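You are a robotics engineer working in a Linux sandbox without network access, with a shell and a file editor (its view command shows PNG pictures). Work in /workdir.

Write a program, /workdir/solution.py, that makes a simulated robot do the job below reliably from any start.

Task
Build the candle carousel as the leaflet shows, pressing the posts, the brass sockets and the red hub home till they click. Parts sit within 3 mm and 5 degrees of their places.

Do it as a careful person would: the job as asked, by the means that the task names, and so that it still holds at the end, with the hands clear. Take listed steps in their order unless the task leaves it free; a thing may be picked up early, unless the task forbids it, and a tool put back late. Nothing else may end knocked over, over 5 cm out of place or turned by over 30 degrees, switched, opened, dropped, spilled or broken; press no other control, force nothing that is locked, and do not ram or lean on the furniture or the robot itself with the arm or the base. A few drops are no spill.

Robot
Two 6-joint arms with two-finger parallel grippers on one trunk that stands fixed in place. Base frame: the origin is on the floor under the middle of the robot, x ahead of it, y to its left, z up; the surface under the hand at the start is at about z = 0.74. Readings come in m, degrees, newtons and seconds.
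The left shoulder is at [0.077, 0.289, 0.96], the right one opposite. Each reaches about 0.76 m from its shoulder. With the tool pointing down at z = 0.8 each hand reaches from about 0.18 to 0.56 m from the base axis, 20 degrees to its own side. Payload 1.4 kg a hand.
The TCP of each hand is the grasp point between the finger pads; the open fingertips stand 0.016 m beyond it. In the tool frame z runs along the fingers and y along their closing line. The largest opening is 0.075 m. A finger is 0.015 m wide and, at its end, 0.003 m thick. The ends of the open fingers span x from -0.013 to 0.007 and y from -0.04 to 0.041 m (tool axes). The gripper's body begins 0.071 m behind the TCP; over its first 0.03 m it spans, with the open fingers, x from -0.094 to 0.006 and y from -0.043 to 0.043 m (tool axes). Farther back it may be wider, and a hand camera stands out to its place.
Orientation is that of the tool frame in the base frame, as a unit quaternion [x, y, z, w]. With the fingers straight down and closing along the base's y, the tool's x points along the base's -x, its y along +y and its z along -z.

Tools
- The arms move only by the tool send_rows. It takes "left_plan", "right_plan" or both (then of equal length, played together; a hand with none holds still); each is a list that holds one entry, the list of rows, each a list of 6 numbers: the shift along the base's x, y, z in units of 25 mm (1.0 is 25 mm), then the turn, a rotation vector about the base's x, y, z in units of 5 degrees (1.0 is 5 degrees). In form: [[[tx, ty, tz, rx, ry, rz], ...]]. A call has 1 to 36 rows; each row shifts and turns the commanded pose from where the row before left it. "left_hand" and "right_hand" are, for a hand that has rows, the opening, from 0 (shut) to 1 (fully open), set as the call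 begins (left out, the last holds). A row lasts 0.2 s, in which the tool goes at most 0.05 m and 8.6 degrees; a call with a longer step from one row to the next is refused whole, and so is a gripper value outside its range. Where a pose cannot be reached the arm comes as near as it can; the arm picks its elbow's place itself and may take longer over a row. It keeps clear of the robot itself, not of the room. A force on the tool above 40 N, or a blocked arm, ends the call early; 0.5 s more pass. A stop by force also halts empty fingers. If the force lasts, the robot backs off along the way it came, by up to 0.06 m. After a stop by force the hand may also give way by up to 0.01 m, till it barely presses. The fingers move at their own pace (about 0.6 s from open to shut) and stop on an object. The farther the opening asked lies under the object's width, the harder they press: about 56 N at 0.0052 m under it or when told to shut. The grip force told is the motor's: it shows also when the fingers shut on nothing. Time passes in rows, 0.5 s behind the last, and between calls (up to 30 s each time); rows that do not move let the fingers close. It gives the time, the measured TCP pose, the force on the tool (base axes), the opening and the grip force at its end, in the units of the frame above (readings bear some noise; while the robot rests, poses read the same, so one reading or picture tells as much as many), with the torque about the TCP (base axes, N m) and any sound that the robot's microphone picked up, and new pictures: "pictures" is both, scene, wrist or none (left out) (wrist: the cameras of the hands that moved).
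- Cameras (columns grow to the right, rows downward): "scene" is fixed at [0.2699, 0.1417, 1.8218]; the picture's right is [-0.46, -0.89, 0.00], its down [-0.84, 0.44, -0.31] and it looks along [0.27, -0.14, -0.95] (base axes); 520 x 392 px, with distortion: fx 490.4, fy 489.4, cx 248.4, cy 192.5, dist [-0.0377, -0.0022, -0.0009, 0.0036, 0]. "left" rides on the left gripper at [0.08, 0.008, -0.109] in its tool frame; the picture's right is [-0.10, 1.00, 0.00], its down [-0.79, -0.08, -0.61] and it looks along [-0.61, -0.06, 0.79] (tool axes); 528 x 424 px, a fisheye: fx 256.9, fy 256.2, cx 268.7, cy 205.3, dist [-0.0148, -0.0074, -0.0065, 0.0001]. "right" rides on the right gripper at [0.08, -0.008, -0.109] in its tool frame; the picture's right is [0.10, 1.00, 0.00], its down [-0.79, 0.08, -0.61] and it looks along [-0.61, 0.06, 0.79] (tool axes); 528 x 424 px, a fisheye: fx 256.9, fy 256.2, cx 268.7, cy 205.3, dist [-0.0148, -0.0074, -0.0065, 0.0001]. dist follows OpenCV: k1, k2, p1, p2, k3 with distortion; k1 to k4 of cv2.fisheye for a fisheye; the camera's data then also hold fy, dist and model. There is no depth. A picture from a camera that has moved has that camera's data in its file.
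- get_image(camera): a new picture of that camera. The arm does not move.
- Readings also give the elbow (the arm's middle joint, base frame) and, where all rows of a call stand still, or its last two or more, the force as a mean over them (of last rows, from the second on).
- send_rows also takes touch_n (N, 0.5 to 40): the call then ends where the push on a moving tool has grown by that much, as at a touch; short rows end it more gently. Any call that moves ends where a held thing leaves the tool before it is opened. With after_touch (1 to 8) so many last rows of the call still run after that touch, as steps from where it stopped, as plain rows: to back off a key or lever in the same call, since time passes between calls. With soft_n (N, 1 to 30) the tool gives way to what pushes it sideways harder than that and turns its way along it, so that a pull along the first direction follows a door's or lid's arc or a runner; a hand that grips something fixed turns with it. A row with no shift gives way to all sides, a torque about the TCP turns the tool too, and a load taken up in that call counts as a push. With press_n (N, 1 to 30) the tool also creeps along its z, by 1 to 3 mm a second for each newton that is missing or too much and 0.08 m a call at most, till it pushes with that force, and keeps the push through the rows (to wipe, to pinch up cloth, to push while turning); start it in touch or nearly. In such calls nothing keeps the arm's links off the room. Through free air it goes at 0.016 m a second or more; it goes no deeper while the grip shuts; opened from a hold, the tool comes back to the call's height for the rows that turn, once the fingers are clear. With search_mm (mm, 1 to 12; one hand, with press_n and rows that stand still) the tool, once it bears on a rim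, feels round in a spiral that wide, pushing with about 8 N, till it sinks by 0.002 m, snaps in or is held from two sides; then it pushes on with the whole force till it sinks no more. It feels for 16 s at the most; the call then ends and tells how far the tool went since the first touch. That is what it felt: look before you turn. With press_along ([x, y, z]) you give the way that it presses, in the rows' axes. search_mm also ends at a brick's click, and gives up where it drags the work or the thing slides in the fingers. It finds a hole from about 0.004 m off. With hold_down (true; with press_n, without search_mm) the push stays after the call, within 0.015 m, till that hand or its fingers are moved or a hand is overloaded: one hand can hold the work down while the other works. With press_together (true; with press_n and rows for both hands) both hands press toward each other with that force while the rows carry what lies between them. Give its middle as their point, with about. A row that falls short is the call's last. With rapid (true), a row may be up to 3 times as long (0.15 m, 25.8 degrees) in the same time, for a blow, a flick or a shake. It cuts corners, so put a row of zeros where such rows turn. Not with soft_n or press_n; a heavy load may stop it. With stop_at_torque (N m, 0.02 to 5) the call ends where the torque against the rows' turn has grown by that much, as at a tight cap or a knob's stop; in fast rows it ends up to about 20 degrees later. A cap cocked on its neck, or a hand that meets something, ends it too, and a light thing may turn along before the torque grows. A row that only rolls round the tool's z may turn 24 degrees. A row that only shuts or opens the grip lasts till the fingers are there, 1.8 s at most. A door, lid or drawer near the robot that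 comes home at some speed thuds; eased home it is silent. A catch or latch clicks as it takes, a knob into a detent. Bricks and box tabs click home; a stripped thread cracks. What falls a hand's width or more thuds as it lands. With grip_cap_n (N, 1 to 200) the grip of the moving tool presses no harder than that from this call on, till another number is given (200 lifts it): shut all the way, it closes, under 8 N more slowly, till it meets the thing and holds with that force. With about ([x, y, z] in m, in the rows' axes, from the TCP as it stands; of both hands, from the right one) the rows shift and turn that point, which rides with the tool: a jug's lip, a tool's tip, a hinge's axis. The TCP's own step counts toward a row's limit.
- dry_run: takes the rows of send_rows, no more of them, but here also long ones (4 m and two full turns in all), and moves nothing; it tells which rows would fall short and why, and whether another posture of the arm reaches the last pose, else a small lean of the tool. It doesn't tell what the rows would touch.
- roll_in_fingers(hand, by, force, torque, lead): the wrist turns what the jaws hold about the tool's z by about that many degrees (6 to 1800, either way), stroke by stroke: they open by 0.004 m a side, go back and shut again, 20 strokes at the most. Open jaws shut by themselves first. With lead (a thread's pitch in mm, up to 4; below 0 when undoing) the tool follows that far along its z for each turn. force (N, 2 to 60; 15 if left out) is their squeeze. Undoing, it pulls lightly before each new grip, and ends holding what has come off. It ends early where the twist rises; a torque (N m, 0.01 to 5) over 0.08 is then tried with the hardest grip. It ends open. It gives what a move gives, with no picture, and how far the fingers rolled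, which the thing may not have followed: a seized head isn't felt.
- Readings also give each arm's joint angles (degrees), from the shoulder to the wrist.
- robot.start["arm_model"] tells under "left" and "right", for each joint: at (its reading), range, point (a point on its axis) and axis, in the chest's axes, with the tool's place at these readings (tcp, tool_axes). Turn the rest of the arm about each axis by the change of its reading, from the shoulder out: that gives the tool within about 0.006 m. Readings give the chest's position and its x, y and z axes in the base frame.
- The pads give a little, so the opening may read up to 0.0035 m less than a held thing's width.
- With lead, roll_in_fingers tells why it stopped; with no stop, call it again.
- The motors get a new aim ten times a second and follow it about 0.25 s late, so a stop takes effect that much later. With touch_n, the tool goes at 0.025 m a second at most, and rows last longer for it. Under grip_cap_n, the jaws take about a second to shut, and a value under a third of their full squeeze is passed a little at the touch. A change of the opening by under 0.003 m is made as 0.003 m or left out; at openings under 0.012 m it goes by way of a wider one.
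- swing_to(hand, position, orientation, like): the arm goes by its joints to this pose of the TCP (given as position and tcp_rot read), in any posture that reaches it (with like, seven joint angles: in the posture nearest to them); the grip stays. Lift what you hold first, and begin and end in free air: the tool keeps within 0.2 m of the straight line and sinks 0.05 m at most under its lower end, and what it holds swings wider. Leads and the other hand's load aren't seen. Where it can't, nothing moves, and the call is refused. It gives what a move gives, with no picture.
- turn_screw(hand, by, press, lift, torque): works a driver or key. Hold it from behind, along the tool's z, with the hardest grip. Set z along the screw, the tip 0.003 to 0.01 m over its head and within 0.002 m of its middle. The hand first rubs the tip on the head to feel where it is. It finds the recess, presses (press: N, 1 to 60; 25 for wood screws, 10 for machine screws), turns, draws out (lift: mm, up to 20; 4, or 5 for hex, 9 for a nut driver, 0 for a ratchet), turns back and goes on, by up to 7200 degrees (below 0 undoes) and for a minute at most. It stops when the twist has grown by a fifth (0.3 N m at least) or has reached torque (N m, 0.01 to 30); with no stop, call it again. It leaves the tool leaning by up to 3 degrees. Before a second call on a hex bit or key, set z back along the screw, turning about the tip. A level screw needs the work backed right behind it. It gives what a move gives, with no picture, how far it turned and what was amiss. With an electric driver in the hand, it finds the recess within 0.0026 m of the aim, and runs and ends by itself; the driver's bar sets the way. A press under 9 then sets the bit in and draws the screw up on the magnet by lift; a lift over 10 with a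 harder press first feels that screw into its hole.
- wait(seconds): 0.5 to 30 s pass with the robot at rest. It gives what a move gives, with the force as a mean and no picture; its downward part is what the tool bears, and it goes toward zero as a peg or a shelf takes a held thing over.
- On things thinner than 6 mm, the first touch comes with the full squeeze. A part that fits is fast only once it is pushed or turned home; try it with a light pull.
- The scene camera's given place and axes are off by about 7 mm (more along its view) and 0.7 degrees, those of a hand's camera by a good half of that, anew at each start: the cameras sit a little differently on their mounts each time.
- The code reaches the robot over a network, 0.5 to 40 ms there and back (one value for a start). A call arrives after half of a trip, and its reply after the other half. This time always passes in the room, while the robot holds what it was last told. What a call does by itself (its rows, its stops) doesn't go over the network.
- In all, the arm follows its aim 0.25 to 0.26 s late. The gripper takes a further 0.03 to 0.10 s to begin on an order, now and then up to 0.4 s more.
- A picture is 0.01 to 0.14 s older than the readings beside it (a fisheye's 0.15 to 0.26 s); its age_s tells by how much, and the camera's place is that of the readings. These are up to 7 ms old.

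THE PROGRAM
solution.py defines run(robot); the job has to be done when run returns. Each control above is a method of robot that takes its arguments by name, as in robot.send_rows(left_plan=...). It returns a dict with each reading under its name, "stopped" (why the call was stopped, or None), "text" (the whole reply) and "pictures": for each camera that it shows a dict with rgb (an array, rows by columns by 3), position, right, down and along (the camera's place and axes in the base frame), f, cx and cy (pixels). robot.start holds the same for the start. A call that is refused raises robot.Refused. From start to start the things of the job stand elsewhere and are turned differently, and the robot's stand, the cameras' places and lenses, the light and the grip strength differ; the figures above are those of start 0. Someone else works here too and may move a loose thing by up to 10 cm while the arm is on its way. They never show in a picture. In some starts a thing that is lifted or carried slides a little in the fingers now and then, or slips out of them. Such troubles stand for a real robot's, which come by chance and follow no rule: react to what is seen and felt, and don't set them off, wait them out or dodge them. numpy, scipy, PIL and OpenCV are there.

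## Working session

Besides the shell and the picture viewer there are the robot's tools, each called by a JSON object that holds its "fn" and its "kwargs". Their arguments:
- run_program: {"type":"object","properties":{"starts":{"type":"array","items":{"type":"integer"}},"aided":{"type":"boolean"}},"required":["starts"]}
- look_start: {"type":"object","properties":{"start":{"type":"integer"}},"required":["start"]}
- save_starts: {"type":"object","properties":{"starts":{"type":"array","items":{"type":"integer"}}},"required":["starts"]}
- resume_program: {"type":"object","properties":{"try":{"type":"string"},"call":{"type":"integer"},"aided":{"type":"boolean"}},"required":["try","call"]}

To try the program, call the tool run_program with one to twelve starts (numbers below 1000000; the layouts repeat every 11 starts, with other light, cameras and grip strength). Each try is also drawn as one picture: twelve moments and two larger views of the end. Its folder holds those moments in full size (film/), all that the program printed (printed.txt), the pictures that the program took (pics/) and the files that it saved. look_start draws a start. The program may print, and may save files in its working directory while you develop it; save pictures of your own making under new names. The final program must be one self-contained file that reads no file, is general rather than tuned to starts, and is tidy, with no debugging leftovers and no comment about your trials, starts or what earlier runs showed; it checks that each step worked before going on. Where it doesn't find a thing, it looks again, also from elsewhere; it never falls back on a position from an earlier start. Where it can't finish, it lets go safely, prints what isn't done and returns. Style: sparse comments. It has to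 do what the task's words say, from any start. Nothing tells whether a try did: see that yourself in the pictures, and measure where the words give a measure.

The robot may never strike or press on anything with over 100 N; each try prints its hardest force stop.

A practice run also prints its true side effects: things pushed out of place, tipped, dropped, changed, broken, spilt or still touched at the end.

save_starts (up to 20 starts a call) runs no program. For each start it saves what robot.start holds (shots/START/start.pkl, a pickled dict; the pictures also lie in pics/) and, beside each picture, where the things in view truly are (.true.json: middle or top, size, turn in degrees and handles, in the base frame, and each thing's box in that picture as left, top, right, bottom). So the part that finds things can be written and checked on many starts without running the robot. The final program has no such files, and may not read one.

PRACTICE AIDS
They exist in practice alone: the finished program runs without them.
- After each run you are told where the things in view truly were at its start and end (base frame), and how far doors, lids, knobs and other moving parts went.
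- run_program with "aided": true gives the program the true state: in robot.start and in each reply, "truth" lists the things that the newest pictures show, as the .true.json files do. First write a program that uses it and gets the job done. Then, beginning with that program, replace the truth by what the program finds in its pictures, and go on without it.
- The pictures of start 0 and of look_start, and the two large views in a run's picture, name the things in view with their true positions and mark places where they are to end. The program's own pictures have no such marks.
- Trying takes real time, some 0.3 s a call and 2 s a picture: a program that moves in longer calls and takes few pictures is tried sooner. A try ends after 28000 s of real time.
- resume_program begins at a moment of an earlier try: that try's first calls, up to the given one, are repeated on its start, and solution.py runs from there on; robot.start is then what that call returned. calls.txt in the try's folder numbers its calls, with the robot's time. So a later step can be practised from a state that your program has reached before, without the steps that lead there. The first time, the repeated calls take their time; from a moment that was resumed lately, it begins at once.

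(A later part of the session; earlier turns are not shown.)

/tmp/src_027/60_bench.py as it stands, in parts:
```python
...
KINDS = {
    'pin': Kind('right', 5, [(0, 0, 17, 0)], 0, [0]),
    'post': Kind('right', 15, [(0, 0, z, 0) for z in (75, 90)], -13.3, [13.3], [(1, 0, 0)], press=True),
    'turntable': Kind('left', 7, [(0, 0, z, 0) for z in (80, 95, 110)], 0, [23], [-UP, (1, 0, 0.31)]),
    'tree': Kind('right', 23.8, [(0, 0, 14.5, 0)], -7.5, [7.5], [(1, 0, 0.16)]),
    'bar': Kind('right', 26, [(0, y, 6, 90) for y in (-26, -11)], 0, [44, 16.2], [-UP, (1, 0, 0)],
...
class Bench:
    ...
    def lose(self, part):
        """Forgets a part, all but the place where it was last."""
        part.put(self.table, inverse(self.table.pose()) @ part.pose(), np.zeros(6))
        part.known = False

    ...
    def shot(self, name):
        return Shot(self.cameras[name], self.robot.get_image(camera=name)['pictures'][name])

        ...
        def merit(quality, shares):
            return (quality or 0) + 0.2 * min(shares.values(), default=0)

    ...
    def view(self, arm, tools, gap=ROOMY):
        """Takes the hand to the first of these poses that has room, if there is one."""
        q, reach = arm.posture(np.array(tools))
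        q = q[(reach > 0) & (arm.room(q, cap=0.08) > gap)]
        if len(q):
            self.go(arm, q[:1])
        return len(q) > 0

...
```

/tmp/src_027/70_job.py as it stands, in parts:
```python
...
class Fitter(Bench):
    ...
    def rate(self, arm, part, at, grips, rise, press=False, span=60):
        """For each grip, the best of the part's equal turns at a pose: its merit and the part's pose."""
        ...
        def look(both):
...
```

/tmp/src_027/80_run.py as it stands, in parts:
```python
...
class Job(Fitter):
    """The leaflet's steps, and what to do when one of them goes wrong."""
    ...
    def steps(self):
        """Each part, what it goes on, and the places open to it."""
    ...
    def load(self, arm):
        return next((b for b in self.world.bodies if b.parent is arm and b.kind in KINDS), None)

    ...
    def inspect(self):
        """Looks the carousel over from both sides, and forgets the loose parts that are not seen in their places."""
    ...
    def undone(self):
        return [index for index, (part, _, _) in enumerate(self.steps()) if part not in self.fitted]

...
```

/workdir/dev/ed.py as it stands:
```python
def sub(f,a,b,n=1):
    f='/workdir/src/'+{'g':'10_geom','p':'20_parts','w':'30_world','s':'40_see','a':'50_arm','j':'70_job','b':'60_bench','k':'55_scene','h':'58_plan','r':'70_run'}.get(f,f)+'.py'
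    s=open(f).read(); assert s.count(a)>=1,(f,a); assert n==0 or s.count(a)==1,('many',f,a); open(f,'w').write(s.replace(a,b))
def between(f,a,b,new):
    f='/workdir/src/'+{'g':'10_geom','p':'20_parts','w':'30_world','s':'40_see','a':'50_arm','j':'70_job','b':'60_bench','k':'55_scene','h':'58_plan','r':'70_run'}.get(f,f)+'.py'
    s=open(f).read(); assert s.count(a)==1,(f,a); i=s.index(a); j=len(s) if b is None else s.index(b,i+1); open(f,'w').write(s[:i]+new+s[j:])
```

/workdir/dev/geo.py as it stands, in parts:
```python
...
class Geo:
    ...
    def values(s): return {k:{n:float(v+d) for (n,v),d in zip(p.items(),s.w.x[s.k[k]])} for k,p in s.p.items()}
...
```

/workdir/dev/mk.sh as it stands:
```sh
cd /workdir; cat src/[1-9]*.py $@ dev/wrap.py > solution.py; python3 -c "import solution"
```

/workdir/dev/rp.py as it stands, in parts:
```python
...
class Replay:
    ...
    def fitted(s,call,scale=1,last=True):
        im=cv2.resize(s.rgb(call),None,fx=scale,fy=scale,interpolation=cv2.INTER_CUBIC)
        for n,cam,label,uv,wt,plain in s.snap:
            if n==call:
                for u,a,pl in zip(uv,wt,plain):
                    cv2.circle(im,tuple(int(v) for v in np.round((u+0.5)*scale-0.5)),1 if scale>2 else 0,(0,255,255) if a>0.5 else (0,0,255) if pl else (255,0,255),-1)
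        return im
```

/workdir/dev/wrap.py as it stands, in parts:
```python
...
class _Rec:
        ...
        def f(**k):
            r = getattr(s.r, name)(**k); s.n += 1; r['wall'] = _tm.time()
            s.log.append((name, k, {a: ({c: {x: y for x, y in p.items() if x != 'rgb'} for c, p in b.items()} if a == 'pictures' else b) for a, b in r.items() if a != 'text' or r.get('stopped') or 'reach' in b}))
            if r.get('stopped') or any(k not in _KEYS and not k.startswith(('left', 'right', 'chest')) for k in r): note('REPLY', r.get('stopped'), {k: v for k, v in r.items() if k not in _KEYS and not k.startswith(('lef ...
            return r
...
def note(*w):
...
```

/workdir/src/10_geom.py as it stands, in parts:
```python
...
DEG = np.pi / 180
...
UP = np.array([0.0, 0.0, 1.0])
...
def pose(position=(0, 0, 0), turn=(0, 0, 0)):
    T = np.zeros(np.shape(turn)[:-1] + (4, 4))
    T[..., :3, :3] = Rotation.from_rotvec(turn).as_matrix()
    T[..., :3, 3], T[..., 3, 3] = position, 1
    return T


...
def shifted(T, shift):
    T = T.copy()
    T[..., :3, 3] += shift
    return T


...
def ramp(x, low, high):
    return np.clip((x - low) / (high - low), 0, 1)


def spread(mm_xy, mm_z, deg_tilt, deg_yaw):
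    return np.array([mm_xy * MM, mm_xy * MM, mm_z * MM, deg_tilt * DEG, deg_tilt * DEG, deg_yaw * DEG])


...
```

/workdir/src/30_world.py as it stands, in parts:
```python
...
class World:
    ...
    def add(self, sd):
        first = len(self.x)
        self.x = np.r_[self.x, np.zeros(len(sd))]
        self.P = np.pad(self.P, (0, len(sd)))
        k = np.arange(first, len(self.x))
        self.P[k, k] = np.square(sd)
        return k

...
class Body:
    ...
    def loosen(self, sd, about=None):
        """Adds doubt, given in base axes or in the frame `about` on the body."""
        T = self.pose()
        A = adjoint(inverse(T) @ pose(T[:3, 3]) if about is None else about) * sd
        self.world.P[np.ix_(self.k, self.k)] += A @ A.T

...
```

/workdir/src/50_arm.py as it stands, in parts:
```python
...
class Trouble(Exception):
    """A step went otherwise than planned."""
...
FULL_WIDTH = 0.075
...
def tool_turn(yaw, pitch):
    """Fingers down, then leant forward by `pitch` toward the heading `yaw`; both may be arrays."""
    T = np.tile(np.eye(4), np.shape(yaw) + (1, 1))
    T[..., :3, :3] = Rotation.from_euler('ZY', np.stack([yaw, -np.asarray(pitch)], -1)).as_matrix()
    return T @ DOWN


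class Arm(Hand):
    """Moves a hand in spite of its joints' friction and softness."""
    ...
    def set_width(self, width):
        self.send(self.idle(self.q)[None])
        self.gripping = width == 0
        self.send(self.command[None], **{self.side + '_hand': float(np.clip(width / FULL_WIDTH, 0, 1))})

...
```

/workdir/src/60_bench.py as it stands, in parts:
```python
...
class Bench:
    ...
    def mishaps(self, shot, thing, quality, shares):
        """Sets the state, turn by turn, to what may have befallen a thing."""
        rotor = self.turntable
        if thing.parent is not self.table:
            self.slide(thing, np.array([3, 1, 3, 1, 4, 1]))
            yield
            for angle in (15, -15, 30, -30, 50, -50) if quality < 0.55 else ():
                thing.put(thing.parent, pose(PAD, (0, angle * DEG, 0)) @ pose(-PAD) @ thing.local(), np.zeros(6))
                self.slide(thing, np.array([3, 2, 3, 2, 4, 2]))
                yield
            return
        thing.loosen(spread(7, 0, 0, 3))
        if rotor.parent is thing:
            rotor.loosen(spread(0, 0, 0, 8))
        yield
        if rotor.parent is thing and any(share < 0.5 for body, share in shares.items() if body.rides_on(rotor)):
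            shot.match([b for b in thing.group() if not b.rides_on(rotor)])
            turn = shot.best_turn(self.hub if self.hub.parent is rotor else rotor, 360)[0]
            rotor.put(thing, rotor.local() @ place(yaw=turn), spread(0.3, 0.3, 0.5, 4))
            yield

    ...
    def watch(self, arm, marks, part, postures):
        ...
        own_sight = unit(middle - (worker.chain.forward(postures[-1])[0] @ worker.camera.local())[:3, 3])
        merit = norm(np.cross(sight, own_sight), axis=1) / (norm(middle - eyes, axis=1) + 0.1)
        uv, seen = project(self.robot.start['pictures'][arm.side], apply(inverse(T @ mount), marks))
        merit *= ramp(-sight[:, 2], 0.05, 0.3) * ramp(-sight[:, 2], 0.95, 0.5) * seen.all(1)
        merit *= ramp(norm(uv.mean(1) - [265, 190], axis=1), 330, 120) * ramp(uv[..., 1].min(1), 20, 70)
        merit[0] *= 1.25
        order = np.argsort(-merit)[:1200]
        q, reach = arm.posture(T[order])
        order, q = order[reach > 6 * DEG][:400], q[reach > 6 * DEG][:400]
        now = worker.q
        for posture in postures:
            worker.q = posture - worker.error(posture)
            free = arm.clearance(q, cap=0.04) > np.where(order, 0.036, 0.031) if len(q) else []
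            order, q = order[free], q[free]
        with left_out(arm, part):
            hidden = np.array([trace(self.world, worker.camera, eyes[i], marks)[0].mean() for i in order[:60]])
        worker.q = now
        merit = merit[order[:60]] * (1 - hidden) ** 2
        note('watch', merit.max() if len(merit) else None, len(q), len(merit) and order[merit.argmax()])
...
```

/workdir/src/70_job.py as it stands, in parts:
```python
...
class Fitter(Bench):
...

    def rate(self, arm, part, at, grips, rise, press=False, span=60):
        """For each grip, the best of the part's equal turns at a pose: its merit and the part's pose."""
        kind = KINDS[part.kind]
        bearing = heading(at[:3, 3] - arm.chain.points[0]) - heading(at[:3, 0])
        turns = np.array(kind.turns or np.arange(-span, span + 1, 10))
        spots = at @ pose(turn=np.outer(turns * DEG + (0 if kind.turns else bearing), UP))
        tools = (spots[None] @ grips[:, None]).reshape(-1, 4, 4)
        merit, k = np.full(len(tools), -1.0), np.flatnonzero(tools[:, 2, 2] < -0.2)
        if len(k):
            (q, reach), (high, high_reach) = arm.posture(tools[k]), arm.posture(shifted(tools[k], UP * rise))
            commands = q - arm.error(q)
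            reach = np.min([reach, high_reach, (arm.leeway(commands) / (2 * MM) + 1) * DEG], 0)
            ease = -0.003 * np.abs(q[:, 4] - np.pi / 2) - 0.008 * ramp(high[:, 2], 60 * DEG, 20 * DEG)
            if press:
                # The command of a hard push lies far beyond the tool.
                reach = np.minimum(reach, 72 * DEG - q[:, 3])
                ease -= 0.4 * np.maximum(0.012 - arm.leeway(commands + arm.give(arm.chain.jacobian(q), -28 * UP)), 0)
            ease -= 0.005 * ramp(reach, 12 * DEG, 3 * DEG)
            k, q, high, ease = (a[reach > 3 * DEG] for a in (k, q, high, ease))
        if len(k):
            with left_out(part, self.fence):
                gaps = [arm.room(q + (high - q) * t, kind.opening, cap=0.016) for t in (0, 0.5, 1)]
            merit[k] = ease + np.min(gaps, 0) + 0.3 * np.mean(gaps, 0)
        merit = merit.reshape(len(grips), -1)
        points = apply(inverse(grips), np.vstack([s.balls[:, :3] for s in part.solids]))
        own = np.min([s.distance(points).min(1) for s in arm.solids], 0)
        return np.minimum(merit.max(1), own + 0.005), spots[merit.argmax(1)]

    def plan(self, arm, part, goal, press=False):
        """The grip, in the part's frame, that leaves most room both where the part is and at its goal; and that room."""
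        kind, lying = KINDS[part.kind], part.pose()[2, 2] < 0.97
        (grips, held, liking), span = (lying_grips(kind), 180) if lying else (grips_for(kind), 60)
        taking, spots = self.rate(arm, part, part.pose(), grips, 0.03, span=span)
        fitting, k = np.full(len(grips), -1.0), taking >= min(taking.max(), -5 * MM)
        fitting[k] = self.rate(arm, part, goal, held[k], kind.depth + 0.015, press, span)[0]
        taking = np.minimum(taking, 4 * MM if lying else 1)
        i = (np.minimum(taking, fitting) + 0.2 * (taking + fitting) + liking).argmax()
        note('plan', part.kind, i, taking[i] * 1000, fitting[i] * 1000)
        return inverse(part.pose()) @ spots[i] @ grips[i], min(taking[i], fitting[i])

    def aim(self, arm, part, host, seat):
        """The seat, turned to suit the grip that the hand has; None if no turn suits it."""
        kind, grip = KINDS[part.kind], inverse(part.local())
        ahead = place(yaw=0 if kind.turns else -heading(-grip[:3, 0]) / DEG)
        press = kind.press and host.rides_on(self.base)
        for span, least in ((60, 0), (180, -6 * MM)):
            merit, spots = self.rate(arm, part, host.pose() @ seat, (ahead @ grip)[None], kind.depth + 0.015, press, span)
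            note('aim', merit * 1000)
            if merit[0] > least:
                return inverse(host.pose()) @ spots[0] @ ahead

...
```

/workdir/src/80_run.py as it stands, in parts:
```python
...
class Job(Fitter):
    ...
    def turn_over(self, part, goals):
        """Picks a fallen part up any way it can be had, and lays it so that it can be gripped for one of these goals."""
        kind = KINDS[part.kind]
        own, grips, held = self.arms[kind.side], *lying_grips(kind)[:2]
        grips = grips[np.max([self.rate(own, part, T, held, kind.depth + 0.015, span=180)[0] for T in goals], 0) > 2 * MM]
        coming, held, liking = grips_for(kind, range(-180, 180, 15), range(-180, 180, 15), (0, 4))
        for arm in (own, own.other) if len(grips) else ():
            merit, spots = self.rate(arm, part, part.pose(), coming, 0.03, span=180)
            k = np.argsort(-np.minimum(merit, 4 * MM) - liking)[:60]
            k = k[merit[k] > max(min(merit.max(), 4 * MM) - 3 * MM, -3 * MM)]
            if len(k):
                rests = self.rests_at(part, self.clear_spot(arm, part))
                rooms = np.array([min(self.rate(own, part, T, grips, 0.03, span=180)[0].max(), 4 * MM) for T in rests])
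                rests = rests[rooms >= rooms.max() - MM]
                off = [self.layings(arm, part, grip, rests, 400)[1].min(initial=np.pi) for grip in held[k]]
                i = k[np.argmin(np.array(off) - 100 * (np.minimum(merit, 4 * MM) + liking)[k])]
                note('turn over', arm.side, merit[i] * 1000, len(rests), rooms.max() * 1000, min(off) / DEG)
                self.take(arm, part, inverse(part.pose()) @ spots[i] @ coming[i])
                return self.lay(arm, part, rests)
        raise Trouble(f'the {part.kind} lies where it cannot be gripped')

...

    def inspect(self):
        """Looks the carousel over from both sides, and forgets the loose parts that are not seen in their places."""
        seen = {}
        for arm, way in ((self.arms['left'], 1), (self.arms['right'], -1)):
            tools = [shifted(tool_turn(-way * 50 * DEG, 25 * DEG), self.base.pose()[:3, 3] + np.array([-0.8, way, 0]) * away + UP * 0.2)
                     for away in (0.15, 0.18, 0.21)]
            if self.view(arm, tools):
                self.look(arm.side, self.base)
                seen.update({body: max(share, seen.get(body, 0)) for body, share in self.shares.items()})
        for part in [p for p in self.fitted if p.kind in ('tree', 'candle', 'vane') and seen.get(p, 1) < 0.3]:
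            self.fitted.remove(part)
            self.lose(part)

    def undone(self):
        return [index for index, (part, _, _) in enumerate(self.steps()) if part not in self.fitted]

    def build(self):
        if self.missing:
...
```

```bash
cd /workdir/runs; for f in 0*/notes.txt; do awk -v f=$f '/STEP/{s=$4} / width /{w=$1} /REPLY.*left the tool/{print f, s, "call", $1, "grasp", w, $6}' $f; done; grep -l "shifted" 02[3-9]*/notes.txt | while read f; do echo $f $(grep -E "shifted" $f | awk '{print $3}' | sort | uniq -c | tr -s ' \n' ' '); done; cd ../dev; cat t28.py; OMP_NUM_THREADS=1 python3 t28.py 027 | tail -20
```

```text
018_start7/notes.txt bar call 281 grasp 280 7
025_start44/notes.txt socket call 477 grasp 471 9
025_start45/notes.txt socket call 453 grasp 450 18
025_start46/notes.txt socket call 378 grasp 356 14
027_start52/notes.txt socket call 383 grasp 382 8
023_start31/notes.txt 2 base
023_start32/notes.txt 1 base 1 tray
023_start33/notes.txt 2 base 1 socket
023_start34/notes.txt 2 base 4 socket
023_start36/notes.txt 2 base
023_start37/notes.txt 5 base
023_start38/notes.txt 1 base
023_start39/notes.txt 3 base 3 socket
023_start40/notes.txt 1 base 1 socket
023_start41/notes.txt 3 base 1 socket
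025_start42/notes.txt 1 base 2 turntable
025_start43/notes.txt 2 socket
025_start45/notes.txt 1 base 1 post
025_start46/notes.txt 1 socket
025_start47/notes.txt 1 base
027_start48/notes.txt 1 base
027_start49/notes.txt 1 candle
027_start51/notes.txt 2 candle
027_start52/notes.txt 18 base 2 hub 4 socket
027_start53/notes.txt 2 post
# in-hand jumps, from the filter's states
from rp import *
for d in sorted(glob.glob('/workdir/runs/%s*'%sys.argv[1])):
    try: r=Replay(d.split('/')[-1])
    except Exception as e: print(d,e); continue
    W=r.job.world; last={}; out=[]; held=0
    for st in {t[0]:t for t in r.S[::-1]}.values().__reversed__():
        n=st[0]; r.state(n)
        for b in W.bodies:
            if b.kind in KINDS and b.parent is not None and b.parent.kind=='hand':
                T=b.local(); p=apply(T,np.array(KINDS[b.kind].grips[0][:3])*MM)
                if b in last:
                    dp=(p-last[b][1])*1e3; dr=turn_between(last[b][0],T)/DEG
                    if b.kind not in('vane','bar'): dr=np.cross(last[b][0][:3,2],T[:3,2])/DEG
                    if norm(dp)>4 or norm(dr)>6: out.append('%d %s d%s r%s'%(n,b.kind,dp.round(0),dr.round(0)))
                last[b]=(T,p)
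            else: last.pop(b,None)
    left=[i for i,(n,k,x) in enumerate(r.L) if 'left the tool' in str(x.get('stopped'))]
    print(r.run,len(r.L),left,' | '.join(out))Traceback (most recent call last):
  File "/workdir/dev/t28.py", line 11, in <module>
    T=b.local(); p=apply(T,np.array(KINDS[b.kind].grips[0][:3])*MM)
  File "/workdir/src/30_world.py", line 39, in local
    x = self.world.x[self.k]
        ~~~~~~~~~~~~^^^^^^^^
IndexError: index 204 is out of bounds for axis 0 with size 204
```

```bash
cd /workdir/dev; cat > /tmp/e2.py <<'E'
from ed import *
sub('b',"""        rotor = self.turntable
        if thing.parent is not self.table:
            self.slide""","""        rotor, viewer = self.turntable, shot.camera.parent
        if thing.parent is not self.table:
            self.slide""")
sub('b',"""        thing.loosen(spread(7, 0, 0, 3))
""","""        if viewer and viewer.other.gripping and not viewer.gripping:
            # The working camera has just seen the thing, so it is rather the watching arm that is off.
            self.world.P[viewer.scatter, viewer.scatter] += (0.8 * DEG) ** 2
            yield
        thing.loosen(spread(7, 0, 0, 3))
""")
sub('b',"""        order, q = order[reach > 6 * DEG][:400], q[reach > 6 * DEG][:400]
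""","""        order, q = order[reach > 6 * DEG][:400], q[reach > 6 * DEG][:400]
        merit[order] *= 0.7 + 0.3 * ramp(q[:, 2], 25 * DEG, 45 * DEG)
""")
between('80_run',"    def inspect(self):","    def undone(self):",'''    def inspect(self):
        """Looks the carousel over from both sides and from above, and forgets the loose parts that are not seen there."""
        views = []
        for arm, way in ((self.arms['left'], 1), (self.arms['right'], -1)):
            tools = [shifted(tool_turn(-way * 50 * DEG, 25 * DEG), self.base.pose()[:3, 3] + np.array([-0.8, way, 0]) * away + UP * 0.2)
                     for away in (0.15, 0.18, 0.21)]
            self.view(arm, tools)
        for name in self.cameras:
            self.look(name, self.base)
            views.append(self.shares)
        for part in [p for p in self.fitted if p.kind in ('tree', 'candle', 'vane')]:
            shares = [view[part] for view in views if part in view]
            if len(shares) > 1 and max(shares) < 0.3:
                self.fitted.remove(part)
                self.lose(part)

''')
sub('j',"def rate(self, arm, part, at, grips, rise, press=False, span=60):","def rate(self, arm, part, at, grips, rise, fitting=False, press=False, span=60):")
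sub('j',"""            if press:
                # The command""","""            if fitting:
                # A stretched arm cannot be moved finely.
                reach = np.minimum(reach, q[:, 2] - (22 if part.kind == 'vane' else 37) * DEG)
            if press:
                # The command""")
sub('j',"self.rate(arm, part, goal, held[k], kind.depth + 0.015, press, span)[0]","self.rate(arm, part, goal, held[k], kind.depth + 0.015, True, press, span)[0]")
sub('j',"(ahead @ grip)[None], kind.depth + 0.015, press, span)","(ahead @ grip)[None], kind.depth + 0.015, True, press, span)")
sub('80_run',"self.rate(own, part, T, held, kind.depth + 0.015, span=180)[0] for T in goals","self.rate(own, part, T, held, kind.depth + 0.015, True, span=180)[0] for T in goals")
E
PYTHONPATH=. python3 /tmp/e2.py; cat >> wrap.py <<'E'
# ---- practice only: lets go of a part on purpose, to try the recovery
DROPS = globals().get('DROPS', {}); STEP = None; _RNG = None; _LEFT = {}
_send = Arm.send
def _sd(arm, commands, **opt):
    global _RNG
    if _RNG is None: _RNG = np.random.default_rng([int(REC.start['pictures']['scene']['rgb'].sum()), globals().get('SEED', 0)])
    part = next((b for b in arm.world.bodies if b.parent is arm and b.kind in KINDS), None)
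    frames = [f.name for f in _tb.extract_stack()]
    if part and STEP in DROPS and arm.gripping and len(commands) > 5 and 'drag' not in frames and 'draw_vane' not in frames and 'follow' in frames:
        key = STEP
        if key not in _LEFT: _LEFT[key] = _RNG.uniform(*DROPS[key])
        if 0 <= _LEFT[key] < 1:
            cut = int(2 + _LEFT[key] * (len(commands) - 4)); _LEFT[key] = -1
            _send(arm, commands[:cut]); hand = arm.side + '_hand'
            _send(arm, np.vstack([commands[cut:cut + 2], commands[cut + 1]]), **{hand: min((arm.width + 0.014) / FULL_WIDTH, 1)})
            _send(arm, arm.command[None] + 0, **{hand: min((arm.width + 0.004) / FULL_WIDTH, 1)})
            _send(arm, arm.q[None], **{hand: 0.0}); arm.doubt = 400 * arm.DRIFT
            note('INJECT', part.kind, part.pose()[:3, 3] * 1000, arm.width)
            raise Trouble('injected drop')
        _LEFT[key] -= 1
    return _send(arm, commands, **opt)
Arm.send = _sd
if DROPS:
    _persist = Job.persist
    def _ps(job, action, *args):
        try: return _persist(job, action, *args)
        except Trouble as t:
            if action != job.fit_part: raise
            note('FAILED', args, t); print('FAILED', args, t); job.fitted.add(job.steps()[args[0]][0])
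            for arm in job.arms.values():
                if job.load(arm): job.lose(job.load(arm)); arm.set_width(arm.width + 0.016)
    Job.persist = _ps
E
echo "DROPS = {7: (0.5, 4), 8: (0.5, 4), 9: (0.5, 4)}
_steps = Job.steps
Job.steps = lambda s: _steps(s)[:10]" > /tmp/cfg.py; sh mk.sh /tmp/cfg.py
```

```text
(no output)
```

{"fn": "run_program", "kwargs": {"starts": [54,55,56,57,58,63], "aided": true}}

```text
start 54: the program ran to its end; ended at 1873 s after 966 calls; force stops 1, the hardest at 40 N; side effects: none; picture: runs/028_start54/film.png
truly, at the start (base frame, m): carousel base middle [0.496, -0.037, 0.765], turned -92.0 degrees; turntable middle [0.556, 0.167, 0.825], turned -80.0 degrees; fir tree middle [0.574, -0.217, 0.785], turned -8.0 degrees; small candle middle [0.607, -0.349, 0.782], turned -8.0 degrees; fir tree middle [0.567, -0.267, 0.785], turned -8.0 degrees; small candle middle [0.6, -0.398, 0.782], turned -8.0 degrees; fir tree middle [0.56, -0.316, 0.785], turned -8.0 degrees; small candle middle [0.593, -0.447, 0.782], turned -8.0 degrees; cross bar middle [0.43, -0.317, 0.746], turned -67.0 degrees; vane middle [0.405, 0.347, 0.766], turned -3.0 degrees; vane middle [0.402, 0.302, 0.766], turned -3.0 degrees; vane middle [0.4, 0.257, 0.766], turned -3.0 degrees; vane middle [0.398, 0.212, 0.766], turned -3.0 degrees; vane middle [0.395, 0.167, 0.766], turned -3.0 degrees; vane middle [0.393, 0.122, 0.766], turned -3.0 degrees; turned post middle [0.622, -0.25, 0.828], turned -8.0 degrees
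truly, at the end (base frame, m): carousel base middle [0.476, -0.033, 0.765], turned -109.0 degrees; turntable middle [0.476, -0.033, 0.853], turned 69.0 degrees; fir tree middle [0.51, -0.046, 0.802], turned 148.0 degrees; small candle middle [0.607, -0.349, 0.782], turned -8.0 degrees; fir tree middle [0.447, -0.056, 0.802], turned 39.0 degrees; small candle middle [0.6, -0.398, 0.782], turned -8.0 degrees; fir tree middle [0.47, 0.004, 0.802], turned -5.0 degrees; small candle middle [0.593, -0.448, 0.782], turned -8.0 degrees; cross bar middle [0.476, -0.033, 0.9], turned 71.0 degrees; vane middle [0.407, 0.351, 0.766], turned -4.0 degrees; vane middle [0.404, 0.306, 0.766], turned -4.0 degrees; vane middle [0.401, 0.262, 0.766], turned -4.0 degrees; vane middle [0.398, 0.217, 0.766], turned -4.0 degrees; vane middle [0.396, 0.172, 0.766], turned -4.0 degrees; vane middle [0.393, 0.127, 0.766], turned -4.0 degrees; turned post middle [0.45, -0.107, 0.83], turned -7.0 degrees
FAILED (8,) stopped in row 15 (right hand): the held thing left the tool; the commanded pose is now the measured one
The carousel is built.
cpu 843 calls 966

start 55: the program ran to its end; ended at 2903 s after 1346 calls; force stops 0; side effects: none; picture: runs/028_start55/film.png
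truly, at the start (base frame, m): carousel base middle [0.484, -0.053, 0.765], turned -90.0 degrees; turntable middle [0.603, 0.161, 0.825], turned -97.0 degrees; fir tree middle [0.532, -0.232, 0.785], turned 1.0 degrees; small candle middle [0.586, -0.356, 0.782], turned 1.0 degrees; fir tree middle [0.533, -0.282, 0.785], turned 1.0 degrees; small candle middle [0.587, -0.406, 0.782], turned 1.0 degrees; fir tree middle [0.533, -0.332, 0.785], turned 1.0 degrees; small candle middle [0.587, -0.456, 0.782], turned 1.0 degrees; cross bar middle [0.385, -0.33, 0.746], turned -100.0 degrees; vane middle [0.473, 0.332, 0.766], turned -12.0 degrees; vane middle [0.463, 0.288, 0.766], turned -12.0 degrees; vane middle [0.453, 0.244, 0.766], turned -12.0 degrees; vane middle [0.444, 0.2, 0.766], turned -12.0 degrees; vane middle [0.434, 0.156, 0.766], turned -12.0 degrees; vane middle [0.424, 0.112, 0.766], turned -12.0 degrees; turned post middle [0.584, -0.256, 0.828], turned 1.0 degrees
truly, at the end (base frame, m): carousel base middle [0.452, -0.07, 0.765], turned -89.0 degrees; turntable middle [0.451, -0.07, 0.853], turned 82.0 degrees; fir tree middle [0.488, -0.075, 0.802], turned 133.0 degrees; small candle middle [0.585, -0.356, 0.782], turned 1.0 degrees; fir tree middle [0.429, -0.099, 0.802], turned 119.0 degrees; small candle middle [0.586, -0.406, 0.782], turned 1.0 degrees; fir tree middle [0.437, -0.035, 0.802], turned 73.0 degrees; small candle middle [0.587, -0.456, 0.782], turned 1.0 degrees; cross bar middle [0.451, -0.07, 0.9], turned -89.0 degrees; vane middle [0.473, 0.332, 0.766], turned -12.0 degrees; vane middle [0.463, 0.288, 0.766], turned -12.0 degrees; vane middle [0.453, 0.244, 0.766], turned -12.0 degrees; vane middle [0.444, 0.2, 0.766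], turned -12.0 degrees; vane middle [0.434, 0.156, 0.766], turned -12.0 degrees; vane middle [0.424, 0.112, 0.766], turned -12.0 degrees; turned post middle [0.453, -0.148, 0.83], turned 18.0 degrees
FAILED (8,) the socket is not where it was
The carousel is built.
cpu 1312 calls 1346

start 56: the program ran to its end; ended at 2092 s after 1015 calls; force stops 0; side effects: none; picture: runs/028_start56/film.png
truly, at the start (base frame, m): carousel base middle [0.502, -0.034, 0.765], turned -93.0 degrees; turntable middle [0.562, 0.169, 0.825], turned -93.0 degrees; fir tree middle [0.571, -0.233, 0.785], turned -7.0 degrees; small candle middle [0.608, -0.363, 0.782], turned -7.0 degrees; fir tree middle [0.566, -0.282, 0.785], turned -7.0 degrees; small candle middle [0.603, -0.413, 0.782], turned -7.0 degrees; fir tree middle [0.56, -0.332, 0.785], turned -7.0 degrees; small candle middle [0.597, -0.462, 0.782], turned -7.0 degrees; cross bar middle [0.384, -0.299, 0.746], turned -80.0 degrees; vane middle [0.37, 0.376, 0.766], turned 16.0 degrees; vane middle [0.383, 0.332, 0.766], turned 16.0 degrees; vane middle [0.395, 0.289, 0.766], turned 16.0 degrees; vane middle [0.408, 0.246, 0.766], turned 16.0 degrees; vane middle [0.42, 0.203, 0.766], turned 16.0 degrees; vane middle [0.433, 0.16, 0.766], turned 16.0 degrees; turned post middle [0.62, -0.264, 0.828], turned -7.0 degrees
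truly, at the end (base frame, m): carousel base middle [0.466, -0.073, 0.765], turned -119.0 degrees; turntable middle [0.466, -0.073, 0.853], turned 58.0 degrees; fir tree middle [0.497, -0.093, 0.802], turned 116.0 degrees; small candle middle [0.608, -0.363, 0.782], turned -7.0 degrees; fir tree middle [0.473, -0.109, 0.79], turned 28.0 degrees; small candle middle [0.602, -0.412, 0.782], turned -7.0 degrees; fir tree middle [0.527, -0.032, 0.775], turned -131.0 degrees; small candle middle [0.596, -0.462, 0.782], turned -7.0 degrees; cross bar middle [0.466, -0.073, 0.9], turned 61.0 degrees; vane middle [0.37, 0.376, 0.766], turned 16.0 degrees; vane middle [0.383, 0.332, 0.766], turned 16.0 degrees; vane middle [0.395, 0.289, 0.766], turned 16.0 degrees; vane middle [0.408, 0.246, 0.766], turned 16.0 degrees; vane middle [0.42, 0.203, 0.766], turned 16.0 degrees; vane middle [0.433, 0.16, 0.766], turned 16.0 degrees; turned post middle [0.428, -0.142, 0.83], turned -8.0 degrees
FAILED (8,) not found: base
FAILED (9,) not found: base
Gave up: not found: base, base
The carousel is built.
cpu 834 calls 1015

start 57: the program ran to its end; ended at 1334 s after 745 calls; force stops 0; side effects: none; picture: runs/028_start57/film.png
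truly, at the start (base frame, m): carousel base middle [0.538, -0.04, 0.765], turned -89.0 degrees; turntable middle [0.623, 0.176, 0.825], turned -100.0 degrees; fir tree middle [0.526, -0.251, 0.785], turned 7.0 degrees; small candle middle [0.592, -0.369, 0.782], turned 7.0 degrees; fir tree middle [0.532, -0.301, 0.785], turned 7.0 degrees; small candle middle [0.598, -0.419, 0.782], turned 7.0 degrees; fir tree middle [0.538, -0.35, 0.785], turned 7.0 degrees; small candle middle [0.604, -0.468, 0.782], turned 7.0 degrees; cross bar middle [0.367, -0.28, 0.746], turned -116.0 degrees; vane middle [0.446, 0.362, 0.766], turned -6.0 degrees; vane middle [0.441, 0.318, 0.766], turned -6.0 degrees; vane middle [0.436, 0.273, 0.766], turned -6.0 degrees; vane middle [0.431, 0.228, 0.766], turned -6.0 degrees; vane middle [0.426, 0.183, 0.766], turned -6.0 degrees; vane middle [0.422, 0.139, 0.766], turned -6.0 degrees; turned post middle [0.58, -0.27, 0.828], turned 7.0 degrees
truly, at the end (base frame, m): carousel base middle [0.459, -0.045, 0.765], turned -104.0 degrees; turntable middle [0.459, -0.044, 0.853], turned 73.0 degrees; fir tree middle [0.494, -0.055, 0.802], turned 133.0 degrees; small candle middle [0.592, -0.369, 0.782], turned 7.0 degrees; fir tree middle [0.432, -0.069, 0.802], turned 86.0 degrees; small candle middle [0.598, -0.418, 0.782], turned 7.0 degrees; fir tree middle [0.451, -0.008, 0.802], turned 19.0 degrees; small candle middle [0.604, -0.468, 0.782], turned 7.0 degrees; cross bar middle [0.459, -0.044, 0.9], turned -104.0 degrees; vane middle [0.446, 0.362, 0.766], turned -6.0 degrees; vane middle [0.441, 0.318, 0.766], turned -6.0 degrees; vane middle [0.436, 0.273, 0.766], turned -6.0 degrees; vane middle [0.431, 0.228, 0.766],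 turned -6.0 degrees; vane middle [0.426, 0.183, 0.766], turned -6.0 degrees; vane middle [0.422, 0.139, 0.766], turned -6.0 degrees; turned post middle [0.44, -0.12, 0.83], turned 29.0 degrees
The carousel is built.
cpu 398 calls 745

start 58: the program ran to its end; ended at 958 s after 595 calls; force stops 0; side effects: none; picture: runs/028_start58/film.png
truly, at the start (base frame, m): carousel base middle [0.492, -0.046, 0.765], turned -89.0 degrees; turntable middle [0.554, 0.153, 0.825], turned -82.0 degrees; fir tree middle [0.549, -0.215, 0.785], turned -10.0 degrees; small candle middle [0.579, -0.347, 0.782], turned -10.0 degrees; fir tree middle [0.541, -0.264, 0.785], turned -10.0 degrees; small candle middle [0.571, -0.396, 0.782], turned -10.0 degrees; fir tree middle [0.532, -0.313, 0.785], turned -10.0 degrees; small candle middle [0.563, -0.445, 0.782], turned -10.0 degrees; cross bar middle [0.396, -0.309, 0.746], turned -99.0 degrees; vane middle [0.421, 0.394, 0.766], turned -6.0 degrees; vane middle [0.416, 0.349, 0.766], turned -6.0 degrees; vane middle [0.411, 0.304, 0.766], turned -6.0 degrees; vane middle [0.406, 0.26, 0.766], turned -6.0 degrees; vane middle [0.401, 0.215, 0.766], turned -6.0 degrees; vane middle [0.396, 0.17, 0.766], turned -6.0 degrees; turned post middle [0.596, -0.248, 0.828], turned -10.0 degrees
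truly, at the end (base frame, m): carousel base middle [0.465, -0.036, 0.765], turned -90.0 degrees; turntable middle [0.465, -0.036, 0.853], turned 89.0 degrees; fir tree middle [0.502, -0.037, 0.802], turned 153.0 degrees; small candle middle [0.579, -0.346, 0.782], turned -10.0 degrees; fir tree middle [0.446, -0.067, 0.802], turned 66.0 degrees; small candle middle [0.571, -0.396, 0.782], turned -10.0 degrees; fir tree middle [0.447, -0.003, 0.802], turned 9.0 degrees; small candle middle [0.562, -0.445, 0.782], turned -10.0 degrees; cross bar middle [0.465, -0.036, 0.9], turned -90.0 degrees; vane middle [0.421, 0.394, 0.766], turned -6.0 degrees; vane middle [0.416, 0.349, 0.766], turned -6.0 degrees; vane middle [0.411, 0.304, 0.766], turned -6.0 degrees; vane middle [0.406, 0.26, 0.766], turned -6.0 degrees; vane middle [0.401, 0.215, 0.766], turned -6.0 degrees; vane middle [0.396, 0.17, 0.766], turned -6.0 degrees; turned post middle [0.465, -0.114, 0.83], turned 10.0 degrees
The carousel is built.
cpu 180 calls 595

start 63: the program ran to its end; ended at 1746 s after 898 calls; force stops 0; side effects: none; picture: runs/028_start63/film.png
truly, at the start (base frame, m): carousel base middle [0.53, -0.028, 0.765], turned -91.0 degrees; turntable middle [0.554, 0.179, 0.825], turned -92.0 degrees; fir tree middle [0.505, -0.203, 0.785], turned 7.0 degrees; small candle middle [0.571, -0.321, 0.782], turned 7.0 degrees; fir tree middle [0.511, -0.253, 0.785], turned 7.0 degrees; small candle middle [0.577, -0.37, 0.782], turned 7.0 degrees; fir tree middle [0.517, -0.302, 0.785], turned 7.0 degrees; small candle middle [0.583, -0.42, 0.782], turned 7.0 degrees; cross bar middle [0.395, -0.323, 0.746], turned -90.0 degrees; vane middle [0.362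, 0.387, 0.766], turned 10.0 degrees; vane middle [0.37, 0.342, 0.766], turned 10.0 degrees; vane middle [0.378, 0.298, 0.766], turned 10.0 degrees; vane middle [0.385, 0.254, 0.766], turned 10.0 degrees; vane middle [0.393, 0.209, 0.766], turned 10.0 degrees; vane middle [0.401, 0.165, 0.766], turned 10.0 degrees; turned post middle [0.56, -0.222, 0.828], turned 7.0 degrees
truly, at the end (base frame, m): carousel base middle [0.47, -0.02, 0.765], turned -101.0 degrees; turntable middle [0.47, -0.02, 0.853], turned -158.0 degrees; fir tree middle [0.456, 0.014, 0.802], turned -74.0 degrees; small candle middle [0.571, -0.321, 0.782], turned 7.0 degrees; fir tree middle [0.506, -0.025, 0.802], turned -104.0 degrees; small candle middle [0.577, -0.37, 0.782], turned 7.0 degrees; fir tree middle [0.447, -0.05, 0.802], turned 7.0 degrees; small candle middle [0.583, -0.42, 0.782], turned 7.0 degrees; cross bar middle [0.47, -0.021, 0.9], turned -101.0 degrees; vane middle [0.362, 0.387, 0.766], turned 10.0 degrees; vane middle [0.37, 0.342, 0.766], turned 10.0 degrees; vane middle [0.378, 0.298, 0.766], turned 10.0 degrees; vane middle [0.385, 0.254, 0.766], turned 10.0 degrees; vane middle [0.393, 0.209, 0.766], turned 10.0 degrees; vane middle [0.401, 0.165, 0.766], turned 10.0 degrees; turned post middle [0.455, -0.097, 0.83], turned 26.0 degrees
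FAILED (7,) the socket is not where it was
The carousel is built.
cpu 878 calls 898
```

```bash
cd /workdir/dev; for s in 54 55 56 57 58 63; do echo == $s; grep -E "INJECT|TROUBLE|FAILED|discovered|turn over|STEP [789]|base now|placed sock| draw |shifted" ../runs/028_start$s/notes.txt | cut -c1-130 | head -40; done
```

```text
== 54
13 draw [-33.0 -12.2 0.0] 4.98 pin 7.33
35 base now [-0.2 -0.8 -0.0 0.0 -0.0 -4.4] [465.4 -54.6 740.4] -1.67
352 TROUBLE stopped in row 7 (right hand): the held thing left the tool; the commanded pose is now the measured one
362 discovered True 51 table [429.4 -320.1 739.1] [-0.02 0.00 1.00]
367 discovered True 76.1 table [429.3 -319.6 739.1] [-0.05 -0.03 1.00]
424 STEP 7 socket cpu 142 wall 807
447 INJECT socket [558.6 -60.0 771.8] 0.0189
447 TROUBLE injected drop
479 placed socket [-0.25 -0.02 0.54 0.03 0.30 0.00] 0.879 [553.8 -58.0 763.3]
479 STEP 8 socket cpu 155 wall 939
505 INJECT socket [534.7 -388.7 990.8] 0
505 TROUBLE injected drop
515 discovered True 4.27 table [537.4 -391.9 773.7] [0.38 -0.90 -0.22]
519 discovered True 13.9 table [537.9 -398.3 774.8] [0.98 -0.12 -0.13]
519 turn over right 6.89 15 4 0.209
535 TROUBLE stopped in row 17 (right hand): the held thing left the tool; the commanded pose is now the measured one
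545 discovered True 10.1 table [309.0 -381.6 752.5] [0.80 0.56 -0.22]
549 discovered True 9.56 table [311.6 -380.3 748.1] [0.20 0.68 0.71]
558 TROUBLE the socket is not where it was
567 discovered True 23.5 table [305.2 -375.6 754.0] [0.86 0.46 -0.23]
572 discovered True 11.7 table [306.1 -374.8 748.7] [0.50 0.49 0.72]
580 shifted socket 0.509 0.638
604 shifted base 0.5 0.814
605 shifted socket 0.439 0.527
607 TROUBLE the right arm cannot reach that far
610 shifted base 0.319 0.805
611 shifted tray 0.357 0.455
611 shifted rack 0.521 0.809
619 shifted socket 0.179 0.667
726 TROUBLE the socket does not go in
739 shifted socket 0.432 0.558
739 shifted socket 0.558 0.742
746 shifted socket 0.475 0.583
746 shifted socket 0.583 0.827
746 TROUBLE the right arm cannot reach that far
774 shifted socket 0.461 0.583
774 shifted socket 0.583 0.703
779 shifted base 0.641 0.708
787 TROUBLE stopped in row 15 (right hand): the held thing left the tool; the commanded pose is now the measured one
787 FAILED [8] stopped in row 15 (right hand): the held thing left the tool; the commanded pose is now the measured one
== 55
13 draw [-33.6 -14.5 0.0] 4.02 pin 7.39
34 base now [-0.2 -1.0 0.0 -0.1 0.1 -2.1] [450.8 -76.0 741.2] 0.766
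159 shifted tray 0.57 0.789
352 STEP 7 socket cpu 83 wall 668
383 INJECT socket [540.2 -74.9 788.5] 0
383 TROUBLE injected drop
394 discovered True 26.5 table [539.4 -68.0 770.0] [-0.32 0.54 0.78]
399 discovered True 28.2 table [539.7 -68.4 770.5] [-0.30 0.56 0.77]
429 shifted socket 0.575 0.81
584 TROUBLE the socket does not go in
611 shifted socket 0.486 0.633
654 shifted socket 0.395 0.526
654 shifted socket 0.526 0.615
657 shifted socket 0.407 0.829
689 placed socket [0.00 -0.00 0.00 -0.00 -0.00 0.00] 0.293 [542.3 -70.3 762.5]
692 discovered True 23.1 table [545.5 -75.3 771.2] [-0.05 -0.72 0.69]
698 discovered True 11 table [542.8 -74.7 770.6] [0.05 -0.63 0.78]
769 shifted socket 0.478 0.574
769 shifted socket 0.574 0.68
775 shifted socket 0.297 0.468
775 shifted socket 0.468 0.671
790 shifted socket 0.498 0.606
797 shifted socket 0.322 0.565
797 shifted socket 0.565 0.745
818 shifted socket 0.549 0.639
821 shifted socket 0.631 0.865
832 shifted socket 0.5 0.594
838 shifted socket 0.587 0.824
852 shifted socket 0.479 0.585
866 TROUBLE the socket does not go home
877 shifted socket 0.434 0.624
877 shifted socket 0.624 0.91
939 placed socket [-0.19 -0.28 1.08 -0.04 -1.25 -0.01] 0.877 [532.6 -385.2 761.8]
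977 shifted socket 0.551 0.646
994 placed socket [0.53 -0.02 0.54 0.93 0.07 0.00] 0.855 [542.4 -69.4 763.0]
994 STEP 8 socket cpu 375 wall 2692
1017 INJECT socket [485.1 -353.7 868.3] 0
1017 TROUBLE injected drop
1027 discovered True 10.4 table [464.8 -393.8 748.6] [-0.38 0.45 0.81]
1031 discovered True 16.2 table [459.8 -390.5 759.0] [0.05 -0.00 -1.00]
== 56
13 draw [-42.0 20.3 0.0] 5.91 pin 7.29
30 base now [-2.3 0.1 0.1 -0.0 0.0 -5.4] [460.9 -19.3 740.8] -3.59
95 shifted post 0.629 0.734
103 shifted post 0.512 0.732
110 shifted post 0.521 0.671
363 STEP 7 socket cpu 79 wall 676
386 INJECT socket [567.7 -24.9 819.5] 0
386 TROUBLE injected drop
396 discovered True 18.6 table [564.0 -58.8 774.3] [0.12 0.71 0.69]
400 shifted hub 0.386 0.472
400 discovered True 12.3 table [565.7 -55.8 775.4] [-0.65 -0.10 0.76]
400 turn over right 3.49 19 4 0
408 shifted socket 0.353 0.466
408 TROUBLE the socket has moved
413 shifted base 0.155 0.758
413 shifted rack 0.239 0.884
420 TROUBLE the socket has moved
423 shifted base 0.47 0.763
431 shifted socket 0.583 0.677
433 shifted socket 0.522 0.617
449 TROUBLE the socket is not where it was
459 discovered True 11.3 table [651.3 -35.5 748.9] [-0.74 -0.04 0.68]
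464 discovered True 14.3 table [652.1 -32.8 746.9] [-0.57 -0.40 0.72]
507 placed socket [0.04 0.01 0.67 -0.79 0.60 0.00] 0.859 [550.7 -23.8 762.5]
507 STEP 8 socket cpu 288 wall 1325
535 INJECT socket [384.9 -112.0 1028.7] 0
535 TROUBLE injected drop
545 discovered True 11.4 table [553.0 -24.7 771.2] [-0.97 -0.07 -0.24]
549 discovered True 8.41 table [552.7 -22.2 764.5] [-0.46 -0.62 0.64]
558 shifted socket 0.45 0.538
573 TROUBLE stopped in row 13 (right hand): the held thing left the tool; the commanded pose is now the measured one
585 discovered True 10.7 table [551.0 -109.9 753.0] [-0.14 -0.64 0.76]
589 discovered True 7.36 table [550.1 -106.6 751.3] [-0.05 -0.68 0.74]
595 TROUBLE the socket is not where it was
603 discovered True 2.24 table [392.9 -122.2 754.0] [0.97 -0.19 -0.17]
608 discovered True 9.12 table [400.8 -119.9 771.3] [-0.32 0.66 0.67]
628 TROUBLE the base is not where it was
653 TROUBLE not found: base
677 TROUBLE not found: base
701 TROUBLE not found: base
== 57
13 draw [-84.1 5.4 0.0] 2.82 pin 7.35
34 base now [-0.6 -0.1 0.1 -0.1 0.1 -14.6] [459.1 -46.5 740.1] -14.3
348 STEP 7 socket cpu 75 wall 652
374 INJECT socket [549.9 -65.8 780.5] 0.0029
374 TROUBLE injected drop
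385 discovered True 20.9 table [540.8 -70.2 774.0] [0.06 0.72 0.69]
390 discovered True 19.8 table [541.0 -67.0 774.9] [-0.08 -0.65 0.75]
455 placed socket [-1.3 0.8 5.3 -3.6 -1.2 0.0] 0.427 [544.8 -71.2 767.4]
477 shifted socket 0.174 0.814
479 TROUBLE the right arm cannot reach that far
484 shifted base 0.228 0.606
489 shifted socket 0.594 0.769
499 placed socket [-0.3 0.0 2.5 0.8 -1.2 0.0] 0.892 [539.8 -401.9 761.7]
517 shifted base 0.601 0.713
520 shifted socket 0.447 0.644
527 shifted socket 0.583 0.675
546 placed socket [0.7 -0.1 0.7 -0.1 1.6 -0.0] 0.803 [546.5 -70.2 762.8]
546 STEP 8 socket cpu 188 wall 1273
572 INJECT socket [397.2 -307.4 953.5] 0
572 TROUBLE injected drop
582 discovered True 6.25 table [549.9 -498.8 767.7] [-0.57 0.41 0.71]
586 discovered True 8.97 table [549.2 -500.5 767.8] [-0.67 0.12 0.73]
591 TROUBLE the socket is not where it was
599 discovered True 3.39 table [409.8 -341.5 753.9] [-0.10 -0.98 -0.15]
604 discovered True 14.5 table [411.5 -342.6 752.9] [-0.14 -0.96 -0.25]
657 placed socket [0.17 0.18 0.51 0.30 -0.30 0.00] 0.811 [428.1 38.0 763.2]
657 STEP 9 socket cpu 377 wall 1817
699 INJECT socket [391.1 -104.7 763.6] 0.0261
699 TROUBLE injected drop
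737 placed socket [0.02 0.12 0.76 0.09 1.20 -0.00] 0.775 [390.1 -104.8 763.5]
== 58
13 draw [-32.4 18.4 0.0] 1.48 pin 7.31
31 base now [-2.4 0.6 0.1 -0.0 0.1 -0.7] [462.8 -32.7 740.2] -0.264
108 shifted post 0.606 0.783
390 STEP 7 socket cpu 77 wall 687
409 INJECT socket [526.1 -359.8 791.8] 0
409 TROUBLE injected drop
420 discovered True 12 tray [525.6 -360.5 760.8] [0.00 0.01 1.00]
454 placed socket [0.59 -0.16 0.37 0.60 -0.61 0.00] 0.811 [554.4 -33.6 763.1]
454 STEP 8 socket cpu 110 wall 865
472 INJECT socket [518.1 -408.7 790.2] 0
472 TROUBLE injected drop
483 discovered True 12.9 tray [516.7 -409.0 760.9] [-0.01 0.01 1.00]
526 placed socket [-0.3 0.0 0.9 0.5 -1.5 -0.0] 0.852 [412.0 39.5 763.6]
526 STEP 9 socket cpu 148 wall 1028
557 INJECT socket [414.7 -105.7 765.3] 0.019
557 TROUBLE injected drop
587 placed socket [0.24 -0.04 0.72 0.13 -0.21 0.00] 0.808 [413.5 -107.2 763.6]
== 63
13 draw [-68.7 19.0 0.0] 4.57 pin 7.2
34 base now [-2.6 0.3 0.0 -0.0 -0.0 -10.1] [466.0 -20.8 740.7] -11.2
230 shifted base 0.613 0.717
377 STEP 7 socket cpu 82 wall 663
398 INJECT socket [518.6 -246.4 826.8] 0
398 TROUBLE injected drop
408 discovered True 8.75 table [516.5 -280.1 771.9] [0.97 0.20 -0.16]
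412 discovered True 1.72 table [529.3 -280.6 774.8] [-0.95 0.26 -0.19]
447 TROUBLE the socket was not gripped
459 shifted socket 0.383 0.571
468 shifted socket 0.471 0.558
490 TROUBLE the socket was not gripped
505 shifted socket 0.428 0.575
529 TROUBLE the socket was not gripped
565 TROUBLE the socket was not gripped
580 shifted socket 0.38 0.494
592 TROUBLE the socket is not where it was
601 discovered True 15.1 table [576.7 -278.2 773.8] [0.02 -0.98 -0.18]
606 discovered True 11.7 table [576.7 -278.6 772.6] [0.08 -0.99 -0.15]
606 turn over right 2.68 19 4 0.04
638 discovered True 11.1 table [527.2 -451.3 769.0] [-0.55 0.55 0.63]
642 discovered True 5.62 table [527.1 -451.5 768.5] [-0.67 0.04 0.74]
647 TROUBLE the socket is not where it was
647 FAILED [7] the socket is not where it was
647 STEP 8 socket cpu 394 wall 1517
667 INJECT socket [507.5 -289.3 862.8] 0
667 TROUBLE injected drop
677 discovered True 9.53 table [515.1 -333.8 770.4] [0.75 -0.22 0.63]
681 discovered True 6.89 table [513.2 -334.4 773.1] [0.98 -0.04 -0.20]
681 turn over right 4.76 19 4 0.735
696 TROUBLE the socket is not where it was
705 discovered True 1.98 table [531.1 -456.5 771.3] [-0.53 0.82 -0.20]
709 discovered False 0 table [531.1 -456.5 771.3] [-0.53 0.82 -0.20]
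713 discovered False 0 table [531.1 -456.5 771.3] [-0.53 0.82 -0.20]
720 discovered True 0.411 table [449.9 -105.8 775.5] [-0.02 0.97 -0.23]
725 discovered False 0 table [449.9 -105.8 775.6] [-0.02 0.97 -0.23]
730 discovered True 3.11 table [413.8 -416.9 749.5] [-0.03 0.70 0.72]
734 discovered True 7.57 table [411.5 -422.4 751.3] [0.07 0.96 -0.27]
799 placed socket [-0.3 -0.2 1.0 0.2 -3.6 0.0] 0.838 [428.7 61.0 763.1]
799 STEP 9 socket cpu 750 wall 2261
```

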